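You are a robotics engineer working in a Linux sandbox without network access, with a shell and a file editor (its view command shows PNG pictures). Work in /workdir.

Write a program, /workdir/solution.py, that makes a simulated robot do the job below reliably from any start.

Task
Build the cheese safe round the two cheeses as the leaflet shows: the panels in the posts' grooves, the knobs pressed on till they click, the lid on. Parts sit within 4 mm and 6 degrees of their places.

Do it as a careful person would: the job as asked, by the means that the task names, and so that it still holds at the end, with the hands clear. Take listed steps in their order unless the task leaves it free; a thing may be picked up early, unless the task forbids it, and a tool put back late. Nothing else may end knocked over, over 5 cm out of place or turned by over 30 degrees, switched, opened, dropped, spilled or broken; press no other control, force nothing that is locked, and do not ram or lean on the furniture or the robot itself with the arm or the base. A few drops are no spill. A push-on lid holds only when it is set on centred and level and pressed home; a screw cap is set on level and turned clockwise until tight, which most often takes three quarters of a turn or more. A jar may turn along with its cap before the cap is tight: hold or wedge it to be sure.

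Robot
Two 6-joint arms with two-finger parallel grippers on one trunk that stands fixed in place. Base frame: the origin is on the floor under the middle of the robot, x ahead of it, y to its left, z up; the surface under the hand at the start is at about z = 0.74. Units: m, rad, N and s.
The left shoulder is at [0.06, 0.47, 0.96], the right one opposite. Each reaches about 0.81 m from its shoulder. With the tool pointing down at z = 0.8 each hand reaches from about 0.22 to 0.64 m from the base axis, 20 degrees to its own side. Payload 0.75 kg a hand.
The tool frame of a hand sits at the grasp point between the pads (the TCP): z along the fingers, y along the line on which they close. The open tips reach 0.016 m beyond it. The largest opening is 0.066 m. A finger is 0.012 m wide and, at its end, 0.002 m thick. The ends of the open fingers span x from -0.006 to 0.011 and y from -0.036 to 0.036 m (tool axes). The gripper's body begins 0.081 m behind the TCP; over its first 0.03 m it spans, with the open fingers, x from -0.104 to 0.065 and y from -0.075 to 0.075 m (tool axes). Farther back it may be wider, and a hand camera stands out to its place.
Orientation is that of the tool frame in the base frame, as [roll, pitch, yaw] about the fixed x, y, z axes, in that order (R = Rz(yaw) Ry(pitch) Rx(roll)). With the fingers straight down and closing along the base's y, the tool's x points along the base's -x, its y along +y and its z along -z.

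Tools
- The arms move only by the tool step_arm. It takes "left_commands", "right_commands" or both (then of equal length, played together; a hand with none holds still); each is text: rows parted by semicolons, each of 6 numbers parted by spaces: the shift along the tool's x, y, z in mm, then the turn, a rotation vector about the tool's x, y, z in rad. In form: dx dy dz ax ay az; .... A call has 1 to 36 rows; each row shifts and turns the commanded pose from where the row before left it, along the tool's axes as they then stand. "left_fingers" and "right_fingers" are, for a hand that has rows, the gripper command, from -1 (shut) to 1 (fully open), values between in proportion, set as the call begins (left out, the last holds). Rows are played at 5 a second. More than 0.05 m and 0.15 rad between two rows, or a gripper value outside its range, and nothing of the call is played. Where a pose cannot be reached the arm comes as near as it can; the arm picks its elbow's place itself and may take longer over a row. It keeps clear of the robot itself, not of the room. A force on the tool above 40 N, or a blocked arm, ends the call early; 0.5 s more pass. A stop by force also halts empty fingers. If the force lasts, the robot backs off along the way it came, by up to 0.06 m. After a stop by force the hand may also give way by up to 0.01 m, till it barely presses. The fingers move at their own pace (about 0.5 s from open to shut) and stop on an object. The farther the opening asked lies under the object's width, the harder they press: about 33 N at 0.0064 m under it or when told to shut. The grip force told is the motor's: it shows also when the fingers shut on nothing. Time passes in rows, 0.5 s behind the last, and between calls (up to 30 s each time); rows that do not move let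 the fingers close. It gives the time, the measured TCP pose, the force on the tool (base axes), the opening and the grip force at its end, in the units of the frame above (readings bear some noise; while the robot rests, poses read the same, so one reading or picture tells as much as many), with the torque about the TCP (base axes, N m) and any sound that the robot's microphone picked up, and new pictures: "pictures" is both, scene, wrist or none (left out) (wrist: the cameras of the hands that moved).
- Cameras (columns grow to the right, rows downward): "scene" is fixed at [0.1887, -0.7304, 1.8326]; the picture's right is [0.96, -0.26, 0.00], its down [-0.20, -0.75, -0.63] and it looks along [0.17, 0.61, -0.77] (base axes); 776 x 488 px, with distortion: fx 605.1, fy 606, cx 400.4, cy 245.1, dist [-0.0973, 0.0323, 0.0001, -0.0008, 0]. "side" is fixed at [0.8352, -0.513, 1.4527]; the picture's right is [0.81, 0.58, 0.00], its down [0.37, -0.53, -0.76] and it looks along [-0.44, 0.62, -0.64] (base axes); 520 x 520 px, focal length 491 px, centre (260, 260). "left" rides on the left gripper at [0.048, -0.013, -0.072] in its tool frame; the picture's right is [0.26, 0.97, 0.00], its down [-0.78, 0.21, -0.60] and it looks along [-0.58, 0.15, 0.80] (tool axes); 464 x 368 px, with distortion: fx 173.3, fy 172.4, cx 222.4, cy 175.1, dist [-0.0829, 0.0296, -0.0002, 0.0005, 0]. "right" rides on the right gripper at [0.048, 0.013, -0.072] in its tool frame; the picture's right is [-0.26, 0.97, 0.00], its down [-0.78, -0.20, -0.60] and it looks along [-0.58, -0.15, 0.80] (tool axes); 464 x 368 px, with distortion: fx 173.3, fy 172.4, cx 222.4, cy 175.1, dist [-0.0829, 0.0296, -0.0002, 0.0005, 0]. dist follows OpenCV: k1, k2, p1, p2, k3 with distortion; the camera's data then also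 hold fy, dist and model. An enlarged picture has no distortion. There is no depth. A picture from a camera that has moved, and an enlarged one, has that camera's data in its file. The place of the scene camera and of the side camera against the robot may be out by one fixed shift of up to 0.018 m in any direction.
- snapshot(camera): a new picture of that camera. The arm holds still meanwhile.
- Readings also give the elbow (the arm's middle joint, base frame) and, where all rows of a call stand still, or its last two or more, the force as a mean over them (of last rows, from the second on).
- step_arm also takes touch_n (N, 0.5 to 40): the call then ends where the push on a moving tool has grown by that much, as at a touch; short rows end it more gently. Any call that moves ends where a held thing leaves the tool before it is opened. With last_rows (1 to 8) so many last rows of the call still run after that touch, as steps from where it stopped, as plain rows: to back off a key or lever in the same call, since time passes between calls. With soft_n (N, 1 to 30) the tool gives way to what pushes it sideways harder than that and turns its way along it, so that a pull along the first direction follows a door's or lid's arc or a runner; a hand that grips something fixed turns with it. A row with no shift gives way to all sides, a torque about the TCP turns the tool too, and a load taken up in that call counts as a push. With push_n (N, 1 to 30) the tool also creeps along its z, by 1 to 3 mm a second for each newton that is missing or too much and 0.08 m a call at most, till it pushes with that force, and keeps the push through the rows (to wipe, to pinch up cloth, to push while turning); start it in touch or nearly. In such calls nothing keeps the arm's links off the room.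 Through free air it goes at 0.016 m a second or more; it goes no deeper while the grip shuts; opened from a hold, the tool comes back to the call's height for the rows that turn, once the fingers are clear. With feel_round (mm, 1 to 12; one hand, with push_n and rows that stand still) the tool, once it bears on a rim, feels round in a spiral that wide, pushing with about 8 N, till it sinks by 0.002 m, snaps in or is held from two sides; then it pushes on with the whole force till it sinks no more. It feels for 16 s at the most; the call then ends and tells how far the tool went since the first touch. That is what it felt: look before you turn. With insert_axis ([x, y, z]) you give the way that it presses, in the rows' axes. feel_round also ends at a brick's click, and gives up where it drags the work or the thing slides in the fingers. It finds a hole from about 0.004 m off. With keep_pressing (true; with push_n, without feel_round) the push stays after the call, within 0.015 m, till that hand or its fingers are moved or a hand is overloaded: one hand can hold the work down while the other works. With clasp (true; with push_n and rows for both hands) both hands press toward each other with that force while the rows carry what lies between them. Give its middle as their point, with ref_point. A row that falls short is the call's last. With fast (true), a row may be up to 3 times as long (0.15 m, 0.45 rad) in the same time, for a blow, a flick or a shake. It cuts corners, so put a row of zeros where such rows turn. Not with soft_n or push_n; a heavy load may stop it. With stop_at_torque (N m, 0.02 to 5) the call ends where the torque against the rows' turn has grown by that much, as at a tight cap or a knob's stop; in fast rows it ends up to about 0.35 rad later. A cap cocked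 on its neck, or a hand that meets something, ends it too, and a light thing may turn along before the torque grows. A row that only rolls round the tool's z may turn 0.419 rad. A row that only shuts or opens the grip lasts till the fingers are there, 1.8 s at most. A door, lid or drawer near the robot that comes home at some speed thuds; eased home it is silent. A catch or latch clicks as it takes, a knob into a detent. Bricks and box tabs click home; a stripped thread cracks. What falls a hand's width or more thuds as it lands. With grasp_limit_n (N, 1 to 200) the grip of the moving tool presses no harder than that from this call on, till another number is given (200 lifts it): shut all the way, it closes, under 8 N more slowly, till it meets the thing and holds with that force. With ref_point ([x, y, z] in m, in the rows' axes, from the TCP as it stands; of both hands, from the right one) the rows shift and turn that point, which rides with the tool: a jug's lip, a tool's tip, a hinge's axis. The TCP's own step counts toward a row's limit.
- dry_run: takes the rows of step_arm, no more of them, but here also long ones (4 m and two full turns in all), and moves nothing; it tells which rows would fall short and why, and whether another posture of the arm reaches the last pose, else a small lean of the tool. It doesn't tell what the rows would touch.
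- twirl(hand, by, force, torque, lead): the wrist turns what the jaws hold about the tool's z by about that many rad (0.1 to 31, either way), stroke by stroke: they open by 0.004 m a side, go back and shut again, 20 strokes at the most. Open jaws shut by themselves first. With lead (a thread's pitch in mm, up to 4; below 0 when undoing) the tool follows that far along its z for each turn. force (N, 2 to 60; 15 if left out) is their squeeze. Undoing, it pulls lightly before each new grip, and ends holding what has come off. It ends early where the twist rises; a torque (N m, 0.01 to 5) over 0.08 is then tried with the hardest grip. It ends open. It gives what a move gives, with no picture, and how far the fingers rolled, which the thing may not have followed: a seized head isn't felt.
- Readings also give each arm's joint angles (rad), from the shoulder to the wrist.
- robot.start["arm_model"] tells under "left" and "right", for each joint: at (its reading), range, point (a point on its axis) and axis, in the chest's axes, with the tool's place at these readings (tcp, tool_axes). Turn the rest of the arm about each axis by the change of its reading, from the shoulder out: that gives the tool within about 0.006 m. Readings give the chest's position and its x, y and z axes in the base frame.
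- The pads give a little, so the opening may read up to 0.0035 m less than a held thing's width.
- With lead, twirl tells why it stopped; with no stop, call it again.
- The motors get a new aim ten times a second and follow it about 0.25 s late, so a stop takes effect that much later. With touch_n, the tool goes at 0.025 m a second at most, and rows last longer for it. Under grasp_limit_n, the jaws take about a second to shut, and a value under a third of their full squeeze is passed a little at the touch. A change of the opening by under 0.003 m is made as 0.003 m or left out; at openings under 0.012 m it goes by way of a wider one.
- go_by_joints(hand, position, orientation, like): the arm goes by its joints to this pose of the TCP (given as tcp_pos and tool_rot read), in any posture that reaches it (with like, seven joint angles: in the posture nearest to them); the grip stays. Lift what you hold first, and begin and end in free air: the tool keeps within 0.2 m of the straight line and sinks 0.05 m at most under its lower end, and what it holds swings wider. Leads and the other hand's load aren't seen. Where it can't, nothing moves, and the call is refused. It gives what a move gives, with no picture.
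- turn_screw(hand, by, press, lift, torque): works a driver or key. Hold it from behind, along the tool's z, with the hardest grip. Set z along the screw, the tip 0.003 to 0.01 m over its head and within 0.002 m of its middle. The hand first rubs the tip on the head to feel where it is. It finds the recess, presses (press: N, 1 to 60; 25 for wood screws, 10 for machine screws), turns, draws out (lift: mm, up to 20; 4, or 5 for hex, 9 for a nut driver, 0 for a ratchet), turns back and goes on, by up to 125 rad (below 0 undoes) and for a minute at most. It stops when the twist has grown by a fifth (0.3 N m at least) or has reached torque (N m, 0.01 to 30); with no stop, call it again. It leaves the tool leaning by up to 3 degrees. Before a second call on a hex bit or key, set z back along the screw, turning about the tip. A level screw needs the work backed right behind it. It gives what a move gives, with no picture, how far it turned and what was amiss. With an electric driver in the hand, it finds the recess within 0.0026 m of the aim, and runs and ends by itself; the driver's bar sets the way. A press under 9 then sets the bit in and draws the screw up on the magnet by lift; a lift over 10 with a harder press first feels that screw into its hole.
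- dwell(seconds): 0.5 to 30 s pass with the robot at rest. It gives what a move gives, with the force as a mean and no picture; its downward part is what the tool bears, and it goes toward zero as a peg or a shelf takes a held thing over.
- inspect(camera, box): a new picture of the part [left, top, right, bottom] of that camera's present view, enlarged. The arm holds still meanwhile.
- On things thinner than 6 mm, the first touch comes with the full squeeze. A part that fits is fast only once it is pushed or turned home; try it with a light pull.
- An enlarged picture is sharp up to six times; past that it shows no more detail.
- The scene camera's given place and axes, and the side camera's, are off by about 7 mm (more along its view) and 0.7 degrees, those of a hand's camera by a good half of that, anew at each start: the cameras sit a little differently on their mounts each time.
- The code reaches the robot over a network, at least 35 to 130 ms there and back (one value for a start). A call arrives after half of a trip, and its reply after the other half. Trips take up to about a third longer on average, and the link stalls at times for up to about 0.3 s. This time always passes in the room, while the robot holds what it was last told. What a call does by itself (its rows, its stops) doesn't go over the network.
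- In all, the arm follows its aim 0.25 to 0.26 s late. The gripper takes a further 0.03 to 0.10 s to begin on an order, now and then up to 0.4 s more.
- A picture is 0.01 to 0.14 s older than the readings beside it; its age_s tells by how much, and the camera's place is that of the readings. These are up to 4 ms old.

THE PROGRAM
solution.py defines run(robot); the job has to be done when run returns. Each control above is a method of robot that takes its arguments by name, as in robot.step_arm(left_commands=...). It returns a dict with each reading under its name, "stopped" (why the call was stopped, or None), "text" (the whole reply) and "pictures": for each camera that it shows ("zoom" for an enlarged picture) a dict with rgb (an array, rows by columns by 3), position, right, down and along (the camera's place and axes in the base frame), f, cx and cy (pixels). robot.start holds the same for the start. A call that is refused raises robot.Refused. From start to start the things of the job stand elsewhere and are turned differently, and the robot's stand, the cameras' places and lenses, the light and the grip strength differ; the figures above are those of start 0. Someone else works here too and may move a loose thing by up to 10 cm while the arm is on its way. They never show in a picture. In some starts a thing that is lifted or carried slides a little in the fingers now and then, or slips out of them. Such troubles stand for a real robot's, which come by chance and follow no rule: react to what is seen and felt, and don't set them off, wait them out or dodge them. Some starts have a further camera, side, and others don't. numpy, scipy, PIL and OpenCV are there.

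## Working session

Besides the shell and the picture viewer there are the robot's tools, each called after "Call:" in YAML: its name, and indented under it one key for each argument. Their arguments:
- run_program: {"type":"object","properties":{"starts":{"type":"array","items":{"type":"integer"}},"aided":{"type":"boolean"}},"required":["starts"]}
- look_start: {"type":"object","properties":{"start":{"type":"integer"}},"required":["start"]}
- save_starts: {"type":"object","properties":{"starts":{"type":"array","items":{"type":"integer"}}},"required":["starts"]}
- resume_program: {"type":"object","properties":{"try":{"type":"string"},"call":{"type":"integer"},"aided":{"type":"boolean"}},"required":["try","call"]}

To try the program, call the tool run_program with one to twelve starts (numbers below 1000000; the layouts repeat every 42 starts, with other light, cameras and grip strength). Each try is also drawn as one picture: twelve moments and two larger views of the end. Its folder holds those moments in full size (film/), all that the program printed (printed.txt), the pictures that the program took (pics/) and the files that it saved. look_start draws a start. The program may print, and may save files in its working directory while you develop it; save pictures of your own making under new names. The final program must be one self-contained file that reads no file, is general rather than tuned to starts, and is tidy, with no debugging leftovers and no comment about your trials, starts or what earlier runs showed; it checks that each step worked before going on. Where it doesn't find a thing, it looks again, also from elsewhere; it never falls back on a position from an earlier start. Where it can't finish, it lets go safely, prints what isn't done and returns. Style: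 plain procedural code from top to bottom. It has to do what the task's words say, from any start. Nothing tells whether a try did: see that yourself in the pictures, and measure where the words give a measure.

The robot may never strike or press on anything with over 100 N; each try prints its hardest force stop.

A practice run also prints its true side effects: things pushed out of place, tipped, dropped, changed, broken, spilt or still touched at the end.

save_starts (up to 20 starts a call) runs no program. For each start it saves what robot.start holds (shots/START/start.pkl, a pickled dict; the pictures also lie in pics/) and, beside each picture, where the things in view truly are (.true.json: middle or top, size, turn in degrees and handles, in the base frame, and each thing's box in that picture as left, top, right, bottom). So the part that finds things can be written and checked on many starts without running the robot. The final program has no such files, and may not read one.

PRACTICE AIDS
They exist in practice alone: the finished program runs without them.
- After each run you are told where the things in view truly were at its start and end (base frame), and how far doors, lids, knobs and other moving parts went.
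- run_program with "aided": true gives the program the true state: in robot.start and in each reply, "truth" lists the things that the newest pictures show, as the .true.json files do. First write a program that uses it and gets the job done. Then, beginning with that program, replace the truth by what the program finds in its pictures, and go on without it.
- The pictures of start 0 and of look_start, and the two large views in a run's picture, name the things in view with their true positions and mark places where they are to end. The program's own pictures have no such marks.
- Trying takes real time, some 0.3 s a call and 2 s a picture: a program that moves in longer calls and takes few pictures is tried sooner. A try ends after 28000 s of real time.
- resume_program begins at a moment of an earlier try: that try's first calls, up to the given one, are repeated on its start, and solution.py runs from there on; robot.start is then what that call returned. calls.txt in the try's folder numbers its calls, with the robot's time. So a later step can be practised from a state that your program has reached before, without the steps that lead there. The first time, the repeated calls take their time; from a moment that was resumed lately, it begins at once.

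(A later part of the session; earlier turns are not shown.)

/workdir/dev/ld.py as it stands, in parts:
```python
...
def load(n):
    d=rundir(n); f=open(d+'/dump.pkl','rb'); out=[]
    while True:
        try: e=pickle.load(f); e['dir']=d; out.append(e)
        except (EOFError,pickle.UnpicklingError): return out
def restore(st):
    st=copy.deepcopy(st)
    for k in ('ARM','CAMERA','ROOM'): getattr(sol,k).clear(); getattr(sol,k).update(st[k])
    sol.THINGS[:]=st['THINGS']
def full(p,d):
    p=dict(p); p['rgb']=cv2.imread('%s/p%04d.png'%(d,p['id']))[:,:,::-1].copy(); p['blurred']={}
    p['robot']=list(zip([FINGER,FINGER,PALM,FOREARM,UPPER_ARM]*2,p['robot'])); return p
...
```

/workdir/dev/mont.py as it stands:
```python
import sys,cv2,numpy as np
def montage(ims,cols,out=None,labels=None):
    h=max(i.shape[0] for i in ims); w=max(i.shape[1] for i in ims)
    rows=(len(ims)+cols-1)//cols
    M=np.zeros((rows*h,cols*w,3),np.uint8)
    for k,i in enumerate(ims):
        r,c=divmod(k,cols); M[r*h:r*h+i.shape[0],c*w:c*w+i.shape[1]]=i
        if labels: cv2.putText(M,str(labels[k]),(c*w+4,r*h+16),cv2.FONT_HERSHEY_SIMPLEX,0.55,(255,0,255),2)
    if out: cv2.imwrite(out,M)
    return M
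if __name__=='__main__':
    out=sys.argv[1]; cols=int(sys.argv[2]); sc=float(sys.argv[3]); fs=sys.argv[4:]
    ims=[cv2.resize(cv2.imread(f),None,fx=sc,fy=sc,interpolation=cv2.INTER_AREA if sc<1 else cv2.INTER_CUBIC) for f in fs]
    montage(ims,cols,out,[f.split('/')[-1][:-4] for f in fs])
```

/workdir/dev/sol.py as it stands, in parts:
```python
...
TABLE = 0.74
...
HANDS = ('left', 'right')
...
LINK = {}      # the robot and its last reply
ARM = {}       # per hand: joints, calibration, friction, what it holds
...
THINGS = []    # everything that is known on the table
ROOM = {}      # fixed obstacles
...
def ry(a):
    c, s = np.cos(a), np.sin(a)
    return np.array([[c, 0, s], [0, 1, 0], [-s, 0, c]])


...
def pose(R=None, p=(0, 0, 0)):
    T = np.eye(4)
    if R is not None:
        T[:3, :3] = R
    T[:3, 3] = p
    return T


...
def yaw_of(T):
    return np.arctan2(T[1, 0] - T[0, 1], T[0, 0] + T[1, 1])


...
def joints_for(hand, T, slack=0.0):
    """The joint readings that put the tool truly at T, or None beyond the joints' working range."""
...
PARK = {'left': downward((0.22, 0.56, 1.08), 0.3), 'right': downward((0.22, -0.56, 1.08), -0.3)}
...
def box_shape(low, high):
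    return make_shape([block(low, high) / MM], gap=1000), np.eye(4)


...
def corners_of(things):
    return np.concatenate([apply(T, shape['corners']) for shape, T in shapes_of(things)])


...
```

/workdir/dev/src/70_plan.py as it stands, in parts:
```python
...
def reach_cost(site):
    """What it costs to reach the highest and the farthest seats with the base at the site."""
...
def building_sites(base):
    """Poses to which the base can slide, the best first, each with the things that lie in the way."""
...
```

```bash
cd /workdir/dev/src; cat 50_motion.py 60_calibrate.py
```

```text
# ---------------------------------------------------------------- moving

PARK = {'left': downward((0.22, 0.56, 1.08), 0.3), 'right': downward((0.22, -0.56, 1.08), -0.3)}


def friction_lag(hand, q, way):
    """How far the command has to lead each joint that moves the given way (1 or -1)."""
    load = abs(weight_torque(hand, q)[1])
    ahead = np.array([0.003, 0.008 - 0.0017 * load, 0.004, 0.004, 0.004, 0.004]) + ARM[hand]['lag'][0]
    back = np.array([-0.003, -0.014 - 0.0037 * load, -0.011, -0.004, -0.004, -0.004]) + ARM[hand]['lag'][1]
    return np.where(way > 0, ahead, back)


def send(hand, aims, fingers=None, **options):
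    """Commands a series of joint aims, one row each.  Tells whether they were all played."""
    arm, rows = ARM[hand], []
    last = arm['command']
    for aim in aims:
        T = links(hand, aim)[2]
        whole = untwist(inv(last) @ T)
        n = int(max(norm(whole[:3]) / 0.048, norm(whole[3:]) / 0.145)) + 1
        rows += [between(last, T, (k + 1) / n) for k in range(n)]
        last = T
    if fingers is not None:
        options[hand + '_fingers'] = float(np.clip(2 * fingers / OPENING - 1, -1, 1))
    for first in range(0, len(rows), 36):
        poses = [arm['command']] + rows[first:first + 36]
        steps = [untwist(inv(A) @ B) for A, B in zip(poses, poses[1:])]
        options[hand + '_commands'] = ';'.join('%.4f %.4f %.4f %.6f %.6f %.6f' % (*s[:3] / MM, *s[3:]) for s in steps)
        reply = take_readings(LINK['robot'].step_arm(**options))
        if reply['stopped']:
            arm.update(command=read_tool(reply, hand), aim=arm['q'])
            return False
        arm['command'] = poses[-1]
    arm['aim'] = aims[-1]
    return True


def anchor(hand, q):
    """Goes by joints to q; after that the robot's commanded pose is known exactly."""
    T = links(hand, q)[2]
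    take_readings(LINK['robot'].go_by_joints(
        hand=hand, position=T[:3, 3].tolist(), orientation=Rotation.from_matrix(T[:3, :3]).as_euler('xyz').tolist(),
        like=np.insert(q, 2, 0).tolist()))
    ARM[hand].update(command=T, aim=q)


def follow(hand, path, learn=True, **options):
    """Moves through joint vectors, one a row, leading each joint by its friction.  Tells whether it got through."""
    arm = ARM[hand]
    start = mark = arm['q']
    aim, way, aims = arm['aim'], np.zeros(6), []
    for q in path:
        moves = np.abs(q - mark) > 0.0008
        way = np.where(moves, np.sign(q - mark), way)
        lag = friction_lag(hand, q, way)
        if len(path) == 1:
            lag = way * np.maximum(way * lag - 0.0015, way * (aim - mark))
        aim, mark = np.where(moves, q + lag, aim), np.where(moves, q, mark)
        aims.append(aim)
    if not send(hand, aims + [aim], **options):
        return False
    if learn:
        surplus = np.clip(aim - arm['q'] - friction_lag(hand, arm['q'], way), -0.008, 0.008)
        for side, sign in enumerate((1, -1)):
            arm['lag'][side] += 0.3 * surplus * ((way == sign) & (np.abs(arm['q'] - start) > 0.004))
    return True


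def rest(hand, rows=1, **options):
    return send(hand, [ARM[hand]['aim']] * rows, **options)


def travel_of(hand, a, b):
    """Roughly how far the hand and what it holds sweep between two joint vectors."""
    return float(norm((a - b) * (0.5, 0.55, 0.45, 0.25, 0.3, 0.17)))


def straight(hand, A, B, step):
    """Joint vectors along the straight line from one tool pose to another, or None if it leaves the reach."""
    whole = untwist(inv(A) @ B)
    n = int(max(norm(whole[:3]), 0.2 * norm(whole[3:])) / step) + 1
    path = [joints_for(hand, between(A, B, (k + 1) / n), 0.08) for k in range(n)]
    return None if any(q is None for q in path) else path


def glide(hand, T, step=0.012, **options):
    """Moves the tool straight to T.  Tells whether it got through without a stop."""
    path = straight(hand, tool_at(hand), T, step)
    if path is None:
        raise Trouble('a straight move is out of reach')
    return follow(hand, path, **options)


def settle(hand, T, points=np.zeros((1, 3)), within=0.8 * MM, tries=5):
    """Nudges the joints till the given points of the tool frame lie where they do with the tool at T."""
    for _ in range(tries):
        miss = (apply(tool_at(hand), points) - apply(T, points)) * (1, 1, 0.6)
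        if norm(miss).max() < within or not glide(hand, T):
            return


# ---------------------------------------------------------------- keeping clear

def obstacles(hand, leave_out=()):
    """The solids that a hand has to keep clear of."""
    things = [t for t in THINGS if t is not ARM[hand]['held'] and not any(t is s for s in leave_out)]
    return solids(shapes_of(things) + list(ROOM.values()) + arm_shapes(OTHER[hand]))


def hand_points(width, load=None, grip=None):
    """Skin points in the tool frame: of the hand at this opening, and of a thing held at the pose grip."""
    items = finger_shapes(np.eye(4), width) + [(PALM, np.eye(4))]
    if load is not None:
        items.append((SHAPE[load['kind']], grip))
    return np.concatenate([apply(T, shape['points']) for shape, T in items])


def room_at(hand, q, points, scene):
    forearm = apply(links(hand, q)[1], FOREARM['points'])
    return min(clearance(apply(tool_at(hand, q), points), scene), clearance(forearm, scene))


def find_route(hand, goal, width):
    """Joint vectors to pass on straight joint moves that lead clear of everything to goal."""
    arm, scene = ARM[hand], obstacles(hand)
    points = hand_points(width, arm['held'], arm['grip'])
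    ends = [(q, room_at(hand, q, points, scene)) for q in (arm['q'], goal)]

    def clear(a, b):
        n = int(travel_of(hand, a, b) / 0.015) + 1
        for share in sorted(np.arange(1, n + 1) / n, key=lambda s: (s * 7.3) % 1):
            q = a + (b - a) * share
            need = min([0.022] + [room - 0.002 + 0.15 * travel_of(hand, q, end) for end, room in ends])
            if room_at(hand, q, points, scene) < need:
                return False
        return True

    if clear(arm['q'], goal):
        return [goal]
    trees, random = ([[arm['q']]], [[goal]]), np.random.default_rng(0)
    for attempt in range(400):
        own, other = trees[attempt % 2], trees[1 - attempt % 2]
        branch = own[random.integers(len(own))] if attempt > 40 else own[0]
        T = tool_at(hand, branch[-1])
        step = random.uniform((-0.03, -0.03, 0.02), (0.03, 0.03, 0.18))
        step += unit((SHOULDER[hand] - T[:3, 3]) * (1, 1, 0)) * random.uniform(-0.02, 0.12) * (attempt > 6)
        q = joints_for(hand, shift(*step) @ T)
        if q is None or not clear(branch[-1], q):
            continue
        own.append(branch + [q])
        for match in sorted(other, key=lambda b: travel_of(hand, q, b[-1]) - 3 * tool_at(hand, b[-1])[2, 3])[:2]:
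            if clear(q, match[-1]):
                route = own[-1] + match[::-1]
                return (route[::-1] if attempt % 2 else route)[1:]
    raise Trouble('no free way for the %s arm' % hand)


def travel(hand, T, fingers=None):
    """Takes the tool through free air to T, setting off and arriving gently."""
    arm, goal = ARM[hand], joints_for(hand, T, 0.05)
    if goal is None:
        raise Trouble('out of reach for the %s arm' % hand)
    route = np.array([arm['q']] + find_route(hand, goal, max(arm['width'], fingers or 0)))
    marks = np.r_[0, np.cumsum([travel_of(hand, a, b) + 1e-9 for a, b in zip(route, route[1:])])]
    path, done = [], 0.0
    while done < marks[-1]:
        done += min(0.024 if arm['held'] else 0.034, 0.006 + 0.6 * done, 0.005 + 0.45 * (marks[-1] - done))
        path.append(np.array([np.interp(done, marks, column) for column in route.T]))
    if not follow(hand, path, fingers=fingers):
        raise Trouble('the %s arm was stopped: %s' % (hand, LINK['reply']['stopped']))
    if travel_of(hand, arm['q'], goal) > 0.025:
        anchor(hand, arm['q'])
        raise Trouble('the %s arm did not arrive' % hand)


def park(hand):
    if norm(tool_at(hand)[:3, 3] - PARK[hand][:3, 3]) > 0.05:
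        travel(hand, PARK[hand])
# ---------------------------------------------------------------- calibration

def box_shape(low, high):
    return make_shape([block(low, high) / MM], gap=1000), np.eye(4)


def set_up(robot):
    """Notes the start readings and the cameras, and brings both arms to known commands, clear of the table."""
    for state in (LINK, ARM, CAMERA, THINGS, ROOM):
        state.clear()
    LINK['robot'] = robot
    for hand in HANDS:
        ARM[hand] = dict(cal=np.zeros(24), lag=np.zeros((2, 6)), held=None, grip=None)
    take_readings(robot.start)
    for name, picture in robot.start['pictures'].items():
        CAMERA[name] = dict(lens=lens_of(picture), pose=place_of(picture))
    for hand in HANDS:
        CAMERA[hand]['mount'] = inv(links(hand, ARM[hand]['q'])[2]) @ CAMERA[hand].pop('pose')
    ROOM.update(table=box_shape((0.2, -1, 0), (1.2, 1.2, TABLE)), stand=box_shape((-0.5, -1, 0), (0.18, 1, 0.85)),
                unknown=box_shape((0.2, -1, 0), (1.2, 1.2, TABLE + 0.19)), leaflet=box_shape((0.76, -0.3, 0), (1.2, 0.7, 1.3)))
    for hand in HANDS:
        T = tool_at(hand)
        anchor(hand, joints_for(hand, shift(z=max(0.0, 1.04 - T[2, 3])) @ T, 0.2))
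    for hand in HANDS:
        travel(hand, PARK[hand], OPENING)


def gaze(eye, target, hand, roll, aside=0.0, ahead=0.14):
    """A tool pose with its camera at eye and the target in the part of the picture that the fingers leave free."""
    view = unit(target - eye)
    across = unit(np.cross(view, rz(roll)[:, 0]))
    R = np.array([np.cross(across, view), across, view]).T @ rz(np.pi) @ rx(aside) @ ry(ahead)
    return pose(R, eye - R @ eye_of(hand)[:3, 3])


def base_sighting(name, wide, guess, reach, yaws):
    """Finds the base in a camera's whole view and measures it in an enlarged one, without trusting the camera's place."""
    base = dict(kind='base', pose=shift(z=TABLE))
    options = []
    for _, place in search(cuts_of([base]), [wide], around(guess, reach), yaws, 2 if reach > 0.2 else 1, 0.1):
        for quarter in range(2 if reach > 0.2 else 1):
            T = place @ pose(rz(quarter * np.pi / 2)) @ base['pose']
            fit = fit_edges([(SHAPE['base'], T)], [wide], T, [0.02] * 3 + [0.1] * 3, widths=(9, 6, 4, 2.5, 1.5, 1))
            options.append((fit['match'] * fit['colour'], fit['motion'] @ T))
    T = max(options, key=lambda option: option[0])[1]
    close = take_picture(name, apply(T, SHAPE['base']['corners']))
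    if close is None:
        return None
    fit = fit_edges([(SHAPE['base'], T)], [close], T, [0.02] * 3 + [0.1] * 3, widths=(2.5, 1.5, 1, 0.6, 0.4, 0.3, 0.3))
    if fit['match'] < 0.5 or fit['colour'] < 0.5 or fit['count'] < 150:
        return None
    spread = np.linalg.inv(fit['info'] + np.eye(6)) + np.diag(np.repeat([0.3 * MM, 0.001], 3) ** 2)
    return dict(q=wide['q'], seen=inv(close['pose']) @ fit['motion'] @ T, weight=np.linalg.cholesky(np.linalg.inv(spread)).T)


def solve_calibration(hand, sightings, base, base_free):
    """Fits the arm's calibration, and if free the base's place, to the sightings.  Gives the base and the misfit."""
    spread = np.r_[CALIBRATION_SPREAD, np.array([0.05, 0.05, 0.3]) if base_free else np.full(3, 1e-6)]
    placed = lambda x: base @ pose(rz(x[26]), (x[24], x[25], 0))

    def misfit(x):
        to_base, eye = inv(placed(x)), eye_of(hand, x[:24])
        return np.array([s['weight'] @ untwist(to_base @ tool_at(hand, s['q'], x[:24]) @ eye @ s['seen']) for s in sightings])

    x = least_squares(lambda x: np.r_[misfit(x).ravel(), x / spread], np.r_[ARM[hand]['cal'], 0, 0, 0],
                      loss='soft_l1', f_scale=2, x_scale=spread, max_nfev=15, ftol=1e-3).x
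    ARM[hand]['cal'] = x[:24]
    return placed(x), float(np.median(norm(misfit(x))))


def calibration_views(hand, base, count):
    """Joint vectors, as unlike each other as can be, from which the hand's camera sees the base."""
    random, scene, points, options = np.random.default_rng(1), obstacles(hand), hand_points(OPENING), []
    for _ in range(3000):
        eye = random.uniform((0.2, base[1, 3] - 0.45, 1.04), (0.6, base[1, 3] + 0.4, 1.2))
        if unit(eye - base[:3, 3])[2] > 0.62 and len(options) < 150:
            T = gaze(eye, base[:3, 3], hand, *random.uniform((-np.pi, -0.45, 0.05), (np.pi, 0.45, 0.25)))
            q = joints_for(hand, T, -0.1)
            if q is not None and abs(q[3]) < 1.3 and T[2, 2] < -0.5 and room_at(hand, q, points, scene) > 0.025:
                options.append(q)
    weight, chosen, ordered = np.array([2, 2, 2, 1.5, 1.5, 0.6]), [ARM[hand]['q']], [ARM[hand]['q']]
    while options and len(chosen) <= count:
        chosen.append(max(options, key=lambda q: norm((np.array(chosen) - q) * weight).min()))
    del chosen[0]
    while chosen:
        ordered.append(chosen.pop(int(np.argmin(norm(np.array(chosen) - ordered[-1])))))
    return ordered[1:]


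def first_sight():
    """Looks for the base with the left hand's camera from one place after another."""
    for x, y, ahead in ((0.38, 0.16, 0.46), (0.34, 0.0, 0.46), (0.40, 0.34, 0.48), (0.30, -0.02, 0.44)):
        target = np.array([ahead, y - 0.04, TABLE])
        travel('left', gaze(np.array([x, y + 0.06, 1.16]), target, 'left', 0.0))
        rest('left')
        wide = take_picture('left')
        note_table_colour(wide)
        sighting = base_sighting('left', wide, target, 0.3, np.radians(np.arange(0, 90, 4)))
        if sighting:
            T = wide['pose'] @ sighting['seen']
            return sighting, pose(rz(yaw_of(T)), (T[0, 3], T[1, 3], TABLE))
    raise Trouble('the base is not in sight')


def calibrate():
    """Calibrates both arms and the fixed cameras against the base.  Gives its pose and the whole views taken."""
    sighting, base = first_sight()
    yaws, views = np.radians(np.arange(-12, 13, 4)), []
    for hand, sightings in (('left', [sighting]), ('right', [])):
        if sightings:
            base = solve_calibration(hand, sightings, base, True)[0]
        for q in calibration_views(hand, base, 11):
            travel(hand, tool_at(hand, q))
            rest(hand)
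            views.append(take_picture(hand))
            if 'white' not in CAMERA[hand]:
                note_table_colour(views[-1])
            sighting = base_sighting(hand, views[-1], base[:3, 3], 0.09, yaw_of(base) + yaws)
            if sighting:
                sightings.append(sighting)
                base, misfit = solve_calibration(hand, sightings, base, hand == 'left')
        park(hand)
        if len(sightings) < 6 or misfit > 8:
            raise Trouble('the %s arm could not be calibrated' % hand)
    for view in views:
        view['pose'] = camera_pose(view['name'], view['q'])
    for name in [name for name in CAMERA if name not in HANDS]:
        wide = take_picture(name)
        note_table_colour(wide)
        sighting = base_sighting(name, wide, base[:3, 3], 0.06, yaw_of(base) + yaws)
        if sighting and norm(untwist(inv(wide['pose']) @ base @ inv(sighting['seen']))) < 0.07:
            wide['pose'] = CAMERA[name]['pose'] = base @ inv(sighting['seen'])
            views.append(wide)
        else:
            del CAMERA[name]
    return base, views
```

```bash
cd /workdir/dev/src; cat 65_things.py 70_plan.py
```

```text
# ---------------------------------------------------------------- keeping track of the things
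# A thing has a kind, a pose and the thing that it sits in ('on'; None on the table or in a hand).

ROUND = ('saucer', 'cheese', 'knob')
LOOKOUTS = {'left': ((0.34, 0.62), (0.5, 0.5), (0.42, 0.3), (0.32, 0.12)),
            'right': ((0.34, -0.4), (0.5, -0.34), (0.42, -0.14))}


def new_thing(kind, T=shift(z=TABLE), on=None):
    return dict(kind=kind, pose=T, on=on)


def root_thing(thing):
    return root_thing(thing['on']) if thing['on'] else thing


def group_of(thing):
    """The thing and all that sits in it."""
    return [thing] + [t for child in THINGS if child['on'] is thing for t in group_of(child)]


def all_but(things):
    return [t for t in THINGS if not any(t is s for s in things)]


def corners_of(things):
    return np.concatenate([apply(T, shape['corners']) for shape, T in shapes_of(things)])


def move_things(things, motion):
    for thing in things:
        thing['pose'] = motion @ thing['pose']


def level_pose(thing):
    return pose(rz(yaw_of(thing['pose'])), thing['pose'][:3, 3] * (1, 1, 0))


def fit_standing(things, pictures, slack, gauge=None, lean=0.004, widths=(4, 2.5, 1.5, 1, 0.6, 0.4, 0.3)):
    """Fits things, as one body, that may have slid by slack on their support."""
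    turn = 1e-4 if things[0]['kind'] in ROUND and lean_of(things[0]['pose']) < 0.5 else 0.08
    return fit_edges(shapes_of(things), pictures, shift(*things[0]['pose'][:3, 3]), [slack, slack, 0.7 * MM, lean, lean, turn],
                     shapes_of(all_but(things)), widths, gauge)


def convincing(fit):
    return fit['count'] >= 20 and fit['match'] > 0.5 and fit['colour'] > 0.55


def best_views(views, point, count):
    """The views that show the point largest, well inside the picture and not behind the robot."""
    def size(view):
        seen = apply(inv(view['pose']), point[None])
        if not inside(view['lens'], pixels(view['lens'], seen), 15)[0] or hidden(point[None], view['pose'][:3, 3], solids(view['robot']))[0]:
            return 0
        return view['lens']['f'][0] / norm(seen[0])
    return sorted(views, key=size)[-count:]


def find_group(things, views, area, known):
    """Searches the area for things that form one body, in a place that none of the known things takes up.

    Moves them there and gives the merit of the match, or 0 if they are not found.
    """
    origin, kind = level_pose(things[0]), things[0]['kind']
    upright = lean_of(things[0]['pose']) < 0.5 or lean_of(things[0]['pose']) > 2.6
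    period = 1 if kind in ROUND and upright else 90 if kind in ('frame', 'lid') else 360
    yaws = yaw_of(origin) + np.radians(np.arange(0, period, 4))
    taken, before = solids(shapes_of(known)), [t['pose'] for t in things]
    places = search(cuts_of(things, origin), views, area, yaws, 8, 0.02)
    best, merit, first = before, 0, None
    for score, place in places:
        for thing, T in zip(things, before):
            thing['pose'] = place @ inv(origin) @ T
        cores = solids(shapes_of(things))[1][:, :3]
        if score < max(0.2, 0.75 * (first or 0)) or clearance(cores, taken) < 0:
            continue
        fit = fit_standing(things, best_views(views, things[0]['pose'][:3, 3], 5), 4 * MM, widths=(4, 2.5, 1.5, 1))
        if convincing(fit) and score * fit['match'] * fit['colour'] > merit:
            best, merit = [fit['motion'] @ t['pose'] for t in things], score * fit['match'] * fit['colour']
            first = first or score
    for thing, T in zip(things, best):
        thing['pose'] = T
    return merit


def look_round(jitter=0.0):
    """Whole views of the table from both hands' lookouts and from the fixed cameras."""
    views = []
    for hand in HANDS:
        park(OTHER[hand])
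        for x, y in LOOKOUTS[hand]:
            target = np.array([x + 0.05 + jitter, y - jitter, TABLE])
            eye = target + unit((SHOULDER[hand] - target) * (1, 1, 0)) * (0.1 + jitter) + (0, 0, 0.4)
            travel(hand, gaze(eye, target, hand, 0.0, ahead=0.1))
            views.append(take_picture(hand))
    park('right')
    return views + [take_picture(name) for name in CAMERA if name not in HANDS]


def survey(base, views):
    """Finds all the parts."""
    THINGS.append(new_thing('base', base))
    post_rack, panel_rack = new_thing('post_rack'), new_thing('panel_rack')
    wanted = [[new_thing('frame')], [new_thing('lid')],
              [panel_rack] + [new_thing('panel', shift(y=y * MM, z=TABLE + 5 * MM), panel_rack) for y in (-63, -21, 21, 63)],
              [post_rack] + [new_thing('post', shift(x=x * MM, z=TABLE + 22 * MM), post_rack) for x in (-84, -28, 28, 84)]]
    wanted += [[new_thing(kind)] for kind in ['saucer'] * 2 + ['cheese'] * 2 + ['knob'] * 4]
    views = views[::4]
    for jitter in (0.0, 0.05, -0.04):
        views = views + look_round(jitter)
        for things in list(wanted):
            if find_group(things, views, WHOLE_TABLE, THINGS):
                THINGS.extend(things)
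                wanted = [other for other in wanted if other is not things]
        if not wanted:
            break
    else:
        raise Trouble('not found: ' + ', '.join(things[-1]['kind'] for things in wanted))
    ground = corners_of(THINGS)[:, :2]
    LINK['ground'] = ConvexHull(ground).equations
    near = ground[np.abs(ground[:, 1] - base[1, 3]) < 0.12, 0].max()
    lean = pose(ry(0.3), (max(near + 0.025, 0.66), base[1, 3], TABLE))
    ROOM['leaflet'] = box_shape((0, -0.25, -0.05), (0.3, 0.4, 0.4))[0], lean
    del ROOM['unknown']
# ---------------------------------------------------------------- planning grasps
# Per kind, in mm: where the pads take it, how many like ways round it can be taken, its width there, the opening
# to come with, how far above its seat it starts to enter it, how high it is brought, and the points that enter.

PAD = shift(x=2.5 * MM, z=6 * MM)
BACK = 0.05
TILTS = np.radians([0, 15, -15, 30, -30, 42, -42, 52])
HANDLING = dict(
    base=dict(at=(0, 88.2, 23), ways=4, width=23, opening=40, entry=0, rise=3),
    saucer=dict(at=(0, 32.6, 16.5), ways=18, width=4, opening=16, entry=4, rise=34, ends=circle(30, 0, n=4)),
    cheese=dict(at=(0, 0, 30), ways=18, width=49.5, opening=66, entry=17, rise=38, ends=circle(22, 0, n=4)),
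    post=dict(at=(0, 0, 100), ways=4, width=25.5, opening=40, entry=17, rise=34, ends=square(10, -17)),
    panel=dict(at=(0, 0, 106), ways=2, width=6, opening=22, entry=116, rise=152, ends=square(78, 0, half_y=3)),
    frame=dict(at=(0, 85, 12.5), ways=4, width=29.5, opening=46, entry=23, rise=40, ends=square(85, 0)),
    knob=dict(at=(0, 0, 15), ways=18, width=21, opening=38, entry=11, rise=30, ends=circle(8, 0, n=4)),
    lid=dict(at=(0, 0, 29), ways=16, width=24, opening=42, entry=8, rise=42, ends=square(68, 0)))
SYMMETRY = dict(base=1, saucer=18, cheese=18, post=1, panel=2, frame=4, knob=18, lid=4)


def size_of(thing, key):
    return HANDLING[thing['kind']][key] * MM


def turns(n):
    return [pose(rz(2 * np.pi * k / n)) for k in range(n)]


def grasps_of(kind):
    """Tool poses in a thing's own frame for taking it from above, each with what its tilt costs."""
    how = HANDLING[kind]
    at = pose(rx(-0.25 if kind == 'saucer' else 0), np.array(how['at']) * MM)
    return [(turn @ at @ downward((0, 0, 0), yaw, tilt) @ inv(PAD), 1.6 * tilt ** 2 + 0.15 * (tilt < 0))
            for tilt in TILTS for turn in turns(how['ways']) for yaw in ((0, np.pi) if how['at'][1] else (0,))]


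def strain(q):
    """How unwelcome a posture is: stretched out, near a joint's end or with the forearm rolled far."""
    over = np.array([0.8 - q[2], 0.55 - q[4], abs(q[3]) - 1.0, abs(q[5]) - 2.3, q[2] - 2.35, q[1] - 0.9])
    return float(np.maximum(over, 0) @ (2.5, 2, 0.4, 0.7, 1, 1) + 0.03 * abs(q[5]))


def stance_of(hand, thing, rise, cheap=False):
    """A function that tells what it costs to take or leave the thing with the tool at a pose (infinite: no way).

    The tool also has to get BACK from there with open fingers, and rise with the thing.
    """
    points = hand_points(size_of(thing, 'opening'))
    margin = np.interp(-points[:, 2], (-0.012, 0.01, 0.06), (0.001, 0.004, 0.009))
    scene, known = solids(shapes_of(all_but(group_of(thing))) + list(ROOM.values())), {}

    def cost(T):
        key = np.round(T, 4).astype(np.float32).__add__(0).tobytes()
        if key not in known:
            poses = [T, T @ shift(z=-BACK), shift(z=rise) @ T]
            postures = [joints_for(hand, P) for P in poses]
            if any(q is None for q in postures):
                known[key] = np.inf
            else:
                room = 3 if cheap else min(min((distances(apply(P, points), scene) / margin).min() for P in poses),
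                                           clearance(apply(links(hand, postures[0])[1], FOREARM['points']), scene) / 0.009)
                known[key] = max(map(strain, postures)) + (np.inf if room < 1 else 0.5 * max(0, 2.5 - room))
        return known[key]
    return cost


def like_poses(thing, seats):
    return [seat @ turn for seat in seats for turn in turns(SYMMETRY[thing['kind']])]


def plan_carry(hand, thing, seats, rise=None, start=None):
    """The cheapest grasp with which a hand takes the thing and, if seats are given, sets it into one.

    Gives the cost and the grasp.
    """
    taking = stance_of(hand, thing, min(size_of(thing, 'rise'), 0.034))
    leaving = stance_of(hand, thing, size_of(thing, 'rise') if rise is None else rise)
    start, goals, best = thing['pose'] if start is None else start, like_poses(thing, seats), (np.inf, None)
    for grasp, cost in grasps_of(thing['kind']):
        if cost < best[0]:
            cost += taking(start @ grasp)
        if cost < best[0] and goals:
            cost += min(leaving(goal @ grasp) for goal in goals)
        if cost < best[0]:
            best = cost, grasp
    return best


def footprint_gap(items, spots, radius):
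    """How far a disc at each spot on the table stays from (shape, pose) pairs, seen from above."""
    gap = np.full(len(spots), 1.0)
    for shape, T in items:
        sides = ConvexHull(apply(T, shape['corners'])[:, :2]).equations
        gap = np.minimum(gap, (spots @ sides[:, :2].T + sides[:, 2]).max(1) - radius)
    return gap


def table_spots(inset, step):
    """A grid of places within the ground that the things stood on at first, at least inset from its border."""
    spots = np.array([(x, y) for x in np.arange(0.26, 0.74, step) for y in np.arange(-0.4, 0.8, step)])
    return spots[(spots @ LINK['ground'][:, :2].T + LINK['ground'][:, 2]).max(1) < -inset]


def plan_set_down(hand, thing, then, seats=(), keep_off=()):
    """A free spot to which one hand takes the thing, so that the hand 'then' can take it on to a seat.

    Gives the cost, the first hand's grasp and the spot.
    """
    half = np.abs(SHAPE[thing['kind']]['corners'][:, :2]).max()
    spots = table_spots(0.6 * half, 0.02)
    gap = footprint_gap(shapes_of(all_but([thing])) + list(keep_off), spots, half)
    stretch = sum(np.maximum(0, np.abs(norm(spots - SHOULDER[h][:2]) - 0.38) - 0.1) ** 2 for h in (hand, then))
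    order = np.argsort(stretch + 0.6 * np.maximum(0, 0.06 - gap) + 0.02 * norm(spots - thing['pose'][:2, 3]))
    best, tried = (np.inf, None, None), []
    for spot in spots[order][gap[order] > 0.015]:
        if len(tried) >= (30 if best[1] is None else 5):
            break
        if any(norm(spot - other) < 0.03 for other in tried):
            continue
        tried.append(spot)
        T = pose(rz(0 if thing['kind'] in ('frame', 'lid') else yaw_of(thing['pose'])), (*spot, TABLE))
        outline = apply(T, SHAPE[thing['kind']]['points'])
        if clearance(outline, solids(shapes_of(all_but([thing])) + list(keep_off))) < 0.012:
            continue
        cost, grasp = plan_carry(hand, thing, [T], 0.034)
        if cost < best[0]:
            cost += plan_carry(then, thing, seats, start=T)[0]
        if cost < best[0]:
            best = cost, grasp, T
    return best


def plan_handover(giver, thing, seats):
    """How one hand takes a panel by an upper corner and passes it to the other, which sets it into a seat.

    Gives the cost, both grasps and the panel's pose at the meeting.
    """
    taker, opening = OTHER[giver], size_of(thing, 'opening')
    taking, leaving = stance_of(giver, thing, 0.034), stance_of(taker, thing, size_of(thing, 'rise'))
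    firsts = [(turn @ shift(x=-0.062, z=0.104) @ downward((0, 0, 0), yaw, tilt * np.cos(yaw)) @ inv(PAD), 0.2 * tilt)
              for turn in turns(2) for yaw in (0, np.pi) for tilt in np.radians([35, 45, 55, 65, 75])]
    firsts = [(g, cost + taking(thing['pose'] @ g)) for g, cost in firsts]
    seconds = [(g, cost + min(leaving(goal @ g) for goal in like_poses(thing, seats))) for g, cost in grasps_of('panel')]
    meetings = [pose(rz(yaw) @ ry(pitch), (x, y, 0.95)) @ turn for x in (0.27, 0.36) for y in (-0.07, 0, 0.07, 0.14)
                for yaw in np.radians([70, 90, 110]) for pitch in (-0.3, 0, 0.3) for turn in turns(2)]
    scene, points = solids(shapes_of(all_but([thing])) + list(ROOM.values())), hand_points(opening)
    best, stances = (np.inf, None, None, None), {hand: stance_of(hand, thing, 0.0, cheap=True) for hand in HANDS}
    for (first, a), (second, b) in sorted(itertools.product(firsts, seconds), key=lambda pair: pair[0][1] + pair[1][1]):
        if a + b >= best[0]:
            break
        hand_at = lambda T: solids(finger_shapes(T, opening) + [(PALM, T)])
        gap = min(clearance(apply(second @ shift(z=-back), points), hand_at(first)) for back in (0, BACK / 2, BACK))
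        for T in meetings if gap > 0.012 else []:
            cost = a + b + 40 * (0.03 - gap) + stances[giver](T @ first) + stances[taker](T @ second)
            if cost < best[0] and clearance(apply(T, np.r_[SHAPE['panel']['points'], apply(first, points)]), scene) > 0.025:
                best = cost, first, second, T
    return best


# ---------------------------------------------------------------- the safe's seats, and where to build it

SEATS = dict(
    saucer=[shift(a * MM, a * MM, 10 * MM) for a in (29.5, -29.5)],
    cheese=[shift(a * MM, a * MM, 14 * MM) for a in (29.5, -29.5)],
    post=[turn @ shift(-85 * MM, -85 * MM, 28 * MM) for turn in turns(4)],
    panel=[turn @ shift(0, 85 * MM, 28 * MM) for turn in turns(4)],
    frame=[shift(z=144 * MM)],
    knob=[turn @ shift(85 * MM, 85 * MM, 156 * MM) for turn in turns(4)],
    lid=[shift(z=148 * MM)])
WHOLE_SAFE = make_shape([block((-100, -100, 0), (100, 100, 156))], gap=50)


def swept(A, B, margin):
    """The space that the base takes up on its way from A to B."""
    outline = block((-0.1 - margin, -0.1 - margin, 0), (0.1 + margin, 0.1 + margin, 0.028))
    return make_shape([np.r_[apply(A, outline), apply(B, outline)] / MM], gap=1000), np.eye(4)


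def reach_cost(site):
    """What it costs to reach the highest and the farthest seats with the base at the site."""
    total = 0
    for kind, hands in (('panel', HANDS), ('post', ['left'])):
        thing, grasps = new_thing(kind), grasps_of(kind)
        stances = [stance_of(hand, thing, size_of(thing, 'rise'), cheap=True) for hand in hands]
        for seat in SEATS[kind]:
            best = 6
            for (grasp, cost), stance in itertools.product(grasps, stances):
                if cost < best:
                    best = min(best, cost + stance(site @ seat @ grasp))
            total += best
    return total


def building_sites(base):
    """Poses to which the base can slide, the best first, each with the things that lie in the way."""
    racks = shapes_of([t for t in THINGS if t['kind'].endswith('rack')])
    loose = [t for t in THINGS if t['on'] is None and t['kind'] in SEATS]
    spots = table_spots(0.07, 0.015)
    spots = spots[(footprint_gap(racks, spots, 0.1) > 0) & (norm(spots - SHOULDER['left'][:2]) < 0.58)]
    sites = []
    for site in [base['pose']] + [pose(rz(yaw), (*spot, TABLE)) for spot in spots for yaw in {yaw_of(base['pose'])}]:
        way = solids([swept(base['pose'], site, 0)])
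        gap = min(clearance(apply(T, shape['points']), way) for shape, T in racks)
        if gap > 0.012 or site is base['pose']:
            blocking = [t for t in loose if clearance(apply(t['pose'], SHAPE[t['kind']]['points']), way) < 0.012]
            blocking = [] if site is base['pose'] else blocking
            effort = sum(0.3 if t['kind'] in ROUND else 1.2 for t in blocking) + 0.3 * (site is not base['pose'])
            sites.append((reach_cost(site) + effort + 20 * (0.03 - gap) + norm(site[:3, 3] - base['pose'][:3, 3]), site, blocking))
    return [entry[1:] for entry in sorted(sites, key=lambda entry: entry[0])]


def plan_slide(base, site):
    """The hand and the grasp on the base's wall with which it is drawn to the site, or None."""
    options, ahead = [], unit(site[:3, 3] - base['pose'][:3, 3])
    for hand in HANDS:
        stance = stance_of(hand, base, 0.003)
        for grasp, cost in grasps_of('base'):
            leading = unit((base['pose'] @ grasp)[:2, 3] - base['pose'][:2, 3]) @ ahead[:2]
            cost += 0.8 * (1 - leading) + max(stance(between(base['pose'], site, s) @ grasp) for s in np.linspace(0, 1, 6))
            options.append((cost, hand, grasp))
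    cost, hand, grasp = min(options, key=lambda option: option[0])
    return (hand, grasp) if cost < np.inf else None
```

```bash
cd /workdir/dev; cat build.py tail.py x_cal.py x_surv.py ld.py mkstates.py t16.py
```

```text
import glob,sys
src='\n\n'.join(open(f).read().rstrip()+'\n' for f in sorted(glob.glob('/workdir/dev/src/[0-9]*.py')))
open('/workdir/dev/sol.py','w').write(src)
if len(sys.argv)>1 and sys.argv[1]!='final': src+='\n\n'+open('/workdir/dev/tail.py').read()+'\n'+open('/workdir/dev/'+sys.argv[1]).read()
open('/workdir/solution.py','w').write(src)
print(len(src.splitlines()),'lines')
# ======== development tail (not part of the final program)
import pickle, time, sys, copy, os
np.set_printoptions(linewidth=200,suppress=True,precision=2)
_LOG=open('log.txt','a'); _DUMP=open('dump.pkl','ab'); _N=dict(call=0,pic=0,t0=time.time(),truth={})
def log(*a): print('%4d %4.0f'%(_N['call'],LINK.get('reply',{}).get('t',0)),*a,file=_LOG,flush=True)
def dump(tag,**kw): pickle.dump(dict(tag=tag,call=_N['call'],**kw),_DUMP); _DUMP.flush()
def slim(p):
    if p is None: return None
    return dict(name=p['name'],id=p.get('id'),lens=p['lens'],pose=p['pose'],q=p['q'],robot=[T for s,T in p['robot']])
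class Rec:
    def __init__(s,r): s._r=r; s.start=r.start; s.Refused=r.Refused
    def __getattr__(s,n):
        f=getattr(s._r,n)
        def g(**kw):
            r=f(**kw); _N['call']+=1
            if r.get('truth'): _N['truth']=r['truth']
            extra=[l for l in r['text'].split('\n') if l and not l.startswith(('t:','left_','right_','chest','left joints','right joints'))] if n not in('snapshot','inspect') else []
            if r.get('stopped') or extra: log('   !',n,r.get('stopped'),' / '.join(extra)[:300])
            return r
        return g
def wrap(name,after=None,before=None):
    f=globals()[name]
    def g(*a,**k):
        if before: before(*a,**k)
        r=f(*a,**k)
        if after: after(r,*a,**k)
        return r
    globals()[name]=g
def _pic(p,*a,**k):
    if p is None: return
    _N['pic']+=1; p['id']=_N['call']; cv2.imwrite('p%04d.png'%p['id'],p['rgb'][:,:,::-1],[cv2.IMWRITE_PNG_COMPRESSION,1]); dump('pic',pic=slim(p),truth=_N['truth'],things=copy.deepcopy(THINGS),width={h:ARM[h]['width'] for h in HANDS})
wrap('take_picture',_pic)
_KIND={id(v):k for k,v in SHAPE.items()}
def _fit(r,items,pictures,frame,spread,others=(),widths=None,gauge=None):
    dump('fit',items=[(_KIND[id(s)],T) for s,T in items],pics=[slim(p) for p in pictures],frame=frame,spread=spread,others=[(_KIND[id(s)],T) for s,T in others],widths=widths,gauge=gauge,res=r)
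wrap('fit_edges',_fit)
def state(): return copy.deepcopy(dict(ARM=ARM,CAMERA=CAMERA,THINGS=THINGS,ROOM=ROOM))
wrap('solve_calibration',lambda r,h,s,*a:log('cal',h,len(s),'misfit %.1f'%r[1],r[0][:2,3]*1000,'%.1f'%np.degrees(yaw_of(r[0]))))
wrap('base_sighting',lambda r,n,*a:log('sight',n,r is not None))
wrap('travel',lambda r,h,T,*a,**k:log('travel',h,untwist(inv(T)@tool_at(h))*1000,ARM[h]['lag'].ravel()*1000))
def run(robot):
    set_up(Rec(robot)); base,views=calibrate()
    for h in HANDS: log(h,ARM[h]['cal']*1000)
    dump('views',views=[slim(v) for v in views],state=state(),base=base); print('cpu',time.process_time(),'wall',time.time()-_N['t0'],list(CAMERA))
    for h,P in (('left',(0.42,0.2,1.05)),('right',(0.4,-0.25,1.05))):
        for yaw,tilt,w in ((0,0,.066),(1.57,0,.066),(-0.8,0.3,.066),(0.8,0.8,.066),(2.2*-TURN[h],0,.066),(-1.2*-TURN[h],1.1,.066),(0.3,1.2,.066),(0,0,0.0),(1.57,0,0.0)):
            T=downward(P,yaw,tilt)
            try: travel(h,T,w)
            except Trouble as e: log(e); continue
            rest(h,3)
            for n in CAMERA:
                if n not in HANDS:
                    p=take_picture(n,apply(tool_at(h),block((-.13,-.09,-.24),(.1,.09,.03))))
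                    if p: dump('grip',pic=slim(p),tool=tool_at(h),hand=h,width=ARM[h]['width'])
        for w in (0.066,0.026,0.006):
            rest(h,4,fingers=w); p=take_picture(h); dump('own',pic=slim(p),tool=tool_at(h),hand=h,width=ARM[h]['width'])
        park(h)
def _fg(r,things,*a): log('find',things[0]['kind'],'%.2f'%r,things[0]['pose'][:3,3]*1000,'%.1f'%np.degrees(yaw_of(things[0]['pose'])))
wrap('find_group',_fg)
wrap('solve_calibration',lambda r,h,s,*a:log('cal',h,len(s),'misfit %.1f'%r[1]) if len(s)>9 else 0)
wrap('base_sighting',lambda r,n,*a:r is None and log('no sight',n))
wrap('look_round',lambda r,*a:dump('round',views=[slim(v) for v in r],state=state()))
def run(robot):
    set_up(Rec(robot)); base,views=calibrate()
    dump('views',views=[slim(v) for v in views],state=state(),base=base)
    survey(base,views); dump('survey',state=state(),ground=LINK['ground']); pickle.dump((state(),LINK['ground']),open('state.pkl','wb'))
    print('cpu',time.process_time(),'wall',time.time()-_N['t0'],list(CAMERA))
import sys,pickle,glob,copy,cv2,numpy as np,time
sys.path.insert(0,'/workdir/dev')
import sol
from sol import *
from mont import montage
np.set_printoptions(linewidth=200,suppress=True,precision=2)
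def rundir(n): return sorted(glob.glob('/workdir/runs/%s'%n if '_start' in n else '/workdir/runs/*_start%s'%n))[-1]
def load(n):
    d=rundir(n); f=open(d+'/dump.pkl','rb'); out=[]
    while True:
        try: e=pickle.load(f); e['dir']=d; out.append(e)
        except (EOFError,pickle.UnpicklingError): return out
def restore(st):
    st=copy.deepcopy(st)
    for k in ('ARM','CAMERA','ROOM'): getattr(sol,k).clear(); getattr(sol,k).update(st[k])
    sol.THINGS[:]=st['THINGS']
def full(p,d):
    p=dict(p); p['rgb']=cv2.imread('%s/p%04d.png'%(d,p['id']))[:,:,::-1].copy(); p['blurred']={}
    p['robot']=list(zip([FINGER,FINGER,PALM,FOREARM,UPPER_ARM]*2,p['robot'])); return p
def overlay(p,items,others=(),sc=1,im=None,col=(255,255,0)):
    im=cv2.resize(p['rgb'][:,:,::-1],None,fx=sc,fy=sc,interpolation=cv2.INTER_CUBIC).copy() if im is None else im
    if items:
        X,uv,n,t=edge_samples(list(items),p,list(others),3000)
        for u in (uv+.5)*sc-.5: cv2.circle(im,(int(round(u[0]*16)),int(round(u[1]*16))),9,col,-1,cv2.LINE_AA,4)
    return im
def wire(p,shape,T,im,sc=1,col=(0,255,255)):
    for u in (pixels(p['lens'],apply(inv(p['pose'])@T,shape['points']))+.5)*sc-.5:
        if abs(u).max()<5000: cv2.circle(im,(int(round(u[0]*16)),int(round(u[1]*16))),9,col,-1,cv2.LINE_AA,4)
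from ld import *
import json
def make(s):
    st=pickle.load(open(f'/workdir/shots/{s}/start.pkl','rb')); T={}
    for c in st['pictures']:
        for t in json.load(open(f'/workdir/shots/{s}/pics/000_{c}.true.json'))['things']: T[(t['name'],tuple(t['centre']))]=t
    get=lambda n:[t for t in T.values() if n in t['name']]
    P=lambda t,z=0:pose(rz(np.radians(t['yaw'])),(*t['centre'][:2],TABLE+z)); th=[]
    for k,n in (('base','base'),('frame','frame'),('lid',' lid'),('saucer','saucer'),('cheese','hard cheese'),('knob','knob')): th+=[new_thing(k,P(t)) for t in get(n)]
    for k,z in (('post',.022),('panel',.005)):
        L=get(k); c=np.array([t['centre'][:2] for t in L])
        if len(L)<4: print(s,'few',k,len(L))
        d=c[c[:,1].argmax()]-c[c[:,1].argmin()]; yaw=np.arctan2(d[1],d[0]) if k=='post' else np.radians(L[0]['yaw'])
        r=new_thing(k+'_rack',pose(rz(yaw),(*c.mean(0),TABLE))); th+=[r]+[new_thing(k,P(t,z),r) for t in L]
    for c in ('scene','side','left','right'):
        p=st['pictures'][c]; pic=dict(name=c,rgb=p['rgb'],lens=lens_of(p),pose=place_of(p),robot=[]); CAMERA[c]={}; note_table_colour(pic)
        for sc,pl in search(cuts_of([new_thing('knob')]),[pic],(.24,-.35,.68,.5),[0],8,.02):
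            K=[t for t in th if t['kind']=='knob']
            if sc>.3 and len(K)<4 and footprint_gap(shapes_of(th),pl[None,:2,3],.01)[0]>(0.012 if c=='scene' else .025): th.append(new_thing('knob',pl@shift(z=TABLE)))
    return th
S={s:make(s) for s in range(40)}; print([len(v) for v in S.values()]); pickle.dump(S,open('states/layouts.pkl','wb'))
from ld import *
ims=[]
for s in sys.argv[1:]:
    D=load('010_start'+s); V=[e for e in D if e['tag']=='views'][0]; Rn=[e for e in D if e['tag']=='round'][0]; restore(Rn['state']); sol.THINGS.clear()
    views=[full(v,V['dir']) for v in V['views']]; rv=[full(v,V['dir']) for v in Rn['views']]
    sol.look_round=lambda j=0:rv if j==0 else []
    f0=sol.find_group; fs=sol.fit_standing; last={}
    def fit(*a,**k): r=fs(*a,**k); last.update(r); last['n']=last.get('n',0)+1; return r
    def fg(things,*a):
        last.clear(); r=f0(things,*a); print('%s %.2f/%.2f/%.2f%s'%(things[0]['kind'][:7],r,last.get('match',0),last.get('colour',0),'*'*(last.get('n',0)-1)),end=' '); return r
    sol.find_group=fg; sol.fit_standing=fit; t=time.time()
    try: sol.survey(V['base'],views)
    except Trouble as e: print(e)
    print('%.0fs'%(time.time()-t)); sol.find_group=f0; sol.fit_standing=fs
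    pickle.dump((dict(ARM=ARM,CAMERA=CAMERA,THINGS=THINGS,ROOM=ROOM),LINK.get('ground')),open(f'/workdir/dev/states/{s}.pkl','wb'))
    ims+=[overlay(rv[i],shapes_of(THINGS)) for i in (2,3,6)]
montage(ims[:6],3,'m1.png')
```

View /workdir/start0/pics/000_scene.png

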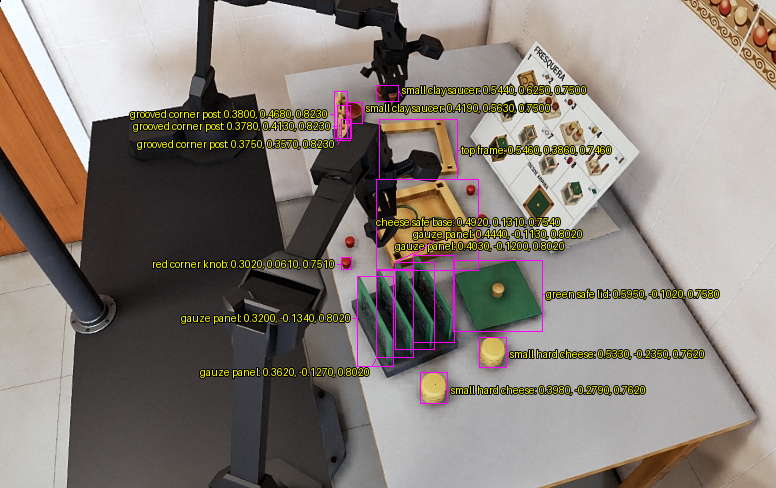

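```bash
cd /workdir/dev; sed -i 's/key = np.round(T, 4).astype(np.float32).__add__(0).tobytes()/key = tuple(np.round(T[:3].ravel(), 4))/' src/70_plan.py; python build.py; cat > off.py <<'E'
from ld import *
L=pickle.load(open('/workdir/dev/states/layouts.pkl','rb'))
ST=pickle.load(open('/workdir/dev/states/1.pkl','rb'))[0]
def setup(s):
    restore(ST); sol.THINGS[:]=copy.deepcopy(L[s])
    for h in HANDS: ARM[h]['cal']=np.zeros(24); ARM[h]['q']=joints_for(h,PARK[h])
    base=THINGS[0]['pose']; ground=corners_of(THINGS)[:,:2]; LINK['ground']=ConvexHull(ground).equations
    near=ground[np.abs(ground[:,1]-base[1,3])<0.12,0].max()
    ROOM['leaflet']=box_shape((0,-0.25,-0.05),(0.3,0.4,0.4))[0],pose(ry(0.3),(max(near+0.025,0.66),base[1,3],TABLE))
def draw(title=''):
    im=np.full((330,640,3),255,np.uint8); P=lambda X:np.c_[(0.75-X[:,1])*530,(0.8-X[:,0])*530].astype(np.int32)
    for t in THINGS:
        c=cv2.convexHull(P(corners_of([t]))); cv2.polylines(im,[c],True,dict(base=(0,0,0),frame=(0,120,200),lid=(0,150,0),panel=(0,200,0),knob=(0,0,255),saucer=(0,0,180),cheese=(0,200,200)).get(t['kind'],(120,120,120)),1)
    cv2.putText(im,title,(5,15),0,.5,(0,0,0)); return im
E
cat > t18.py <<'E'
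from off import *
def kinds(k): return [t for t in THINGS if t['kind']==k]
for s in map(int,sys.argv[1:]):
    setup(s); base=THINGS[0]; t=time.time()
    sites=building_sites(base); t1=time.time()-t
    print(s,'base',base['pose'][:2,3],'%.0f'%np.degrees(yaw_of(base['pose'])),'cost here %.1f'%reach_cost(base['pose']),'n',len(sites),'%.1fs'%t1)
    for site,bl in sites[:3]: print('   ',site[:2,3],'%.1f'%reach_cost(site),[b['kind'] for b in bl])
E
python t18.py 0 1 2 3 4 5 6 7
```

```text
1354 lines
0 base [0.49 0.13] -85 cost here 3.5 n 83 1.6s
    [0.43 0.16] 0.8 ['knob']
    [0.41 0.16] 0.5 ['knob', 'knob']
    [0.37 0.14] 0.4 ['knob', 'knob', 'knob']
1 base [0.55 0.2 ] -84 cost here 4.5 n 221 3.6s
    [0.49 0.22] 1.2 ['knob']
    [0.49 0.44] 0.1 ['frame', 'knob']
    [0.49 0.43] 0.1 ['frame', 'knob']
2 base [0.49 0.15] -80 cost here 3.0 n 168 2.5s
    [0.35 0.16] 0.2 ['knob', 'knob']
    [0.37 0.16] 0.3 ['knob', 'knob']
    [0.41 0.16] 0.5 ['knob', 'knob']
3 base [0.5 0.1] -9 cost here 9.0 n 163 2.6s
    [0.37 0.1 ] 0.9 ['knob', 'knob']
    [0.38 0.1 ] 1.3 ['knob', 'knob']
    [0.4 0.1] 1.5 ['knob', 'knob']
4 base [0.48 0.17] -91 cost here 2.1 n 133 2.3s
    [0.46 0.19] 1.0 []
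    [0.43 0.19] 0.5 ['knob', 'knob']
    [0.38 0.19] 0.2 ['knob', 'knob', 'knob']
5 base [0.44 0.05] -90 cost here 3.7 n 98 1.8s
    [0.34 0.07] 0.7 []
    [0.34 0.05] 0.9 []
    [0.35 0.07] 0.9 []
6 base [0.52 0.15] 93 cost here 4.6 n 185 2.7s
    [0.38 0.17] 0.3 ['knob', 'knob', 'knob']
    [0.4  0.17] 0.4 ['knob', 'knob', 'knob']
    [0.43 0.17] 0.5 ['knob', 'knob', 'knob']
7 base [0.49 0.18] -98 cost here 2.8 n 99 1.4s
    [0.44 0.22] 0.5 ['knob']
    [0.44 0.2 ] 0.7 ['knob']
    [0.44 0.19] 0.8 ['knob']
```

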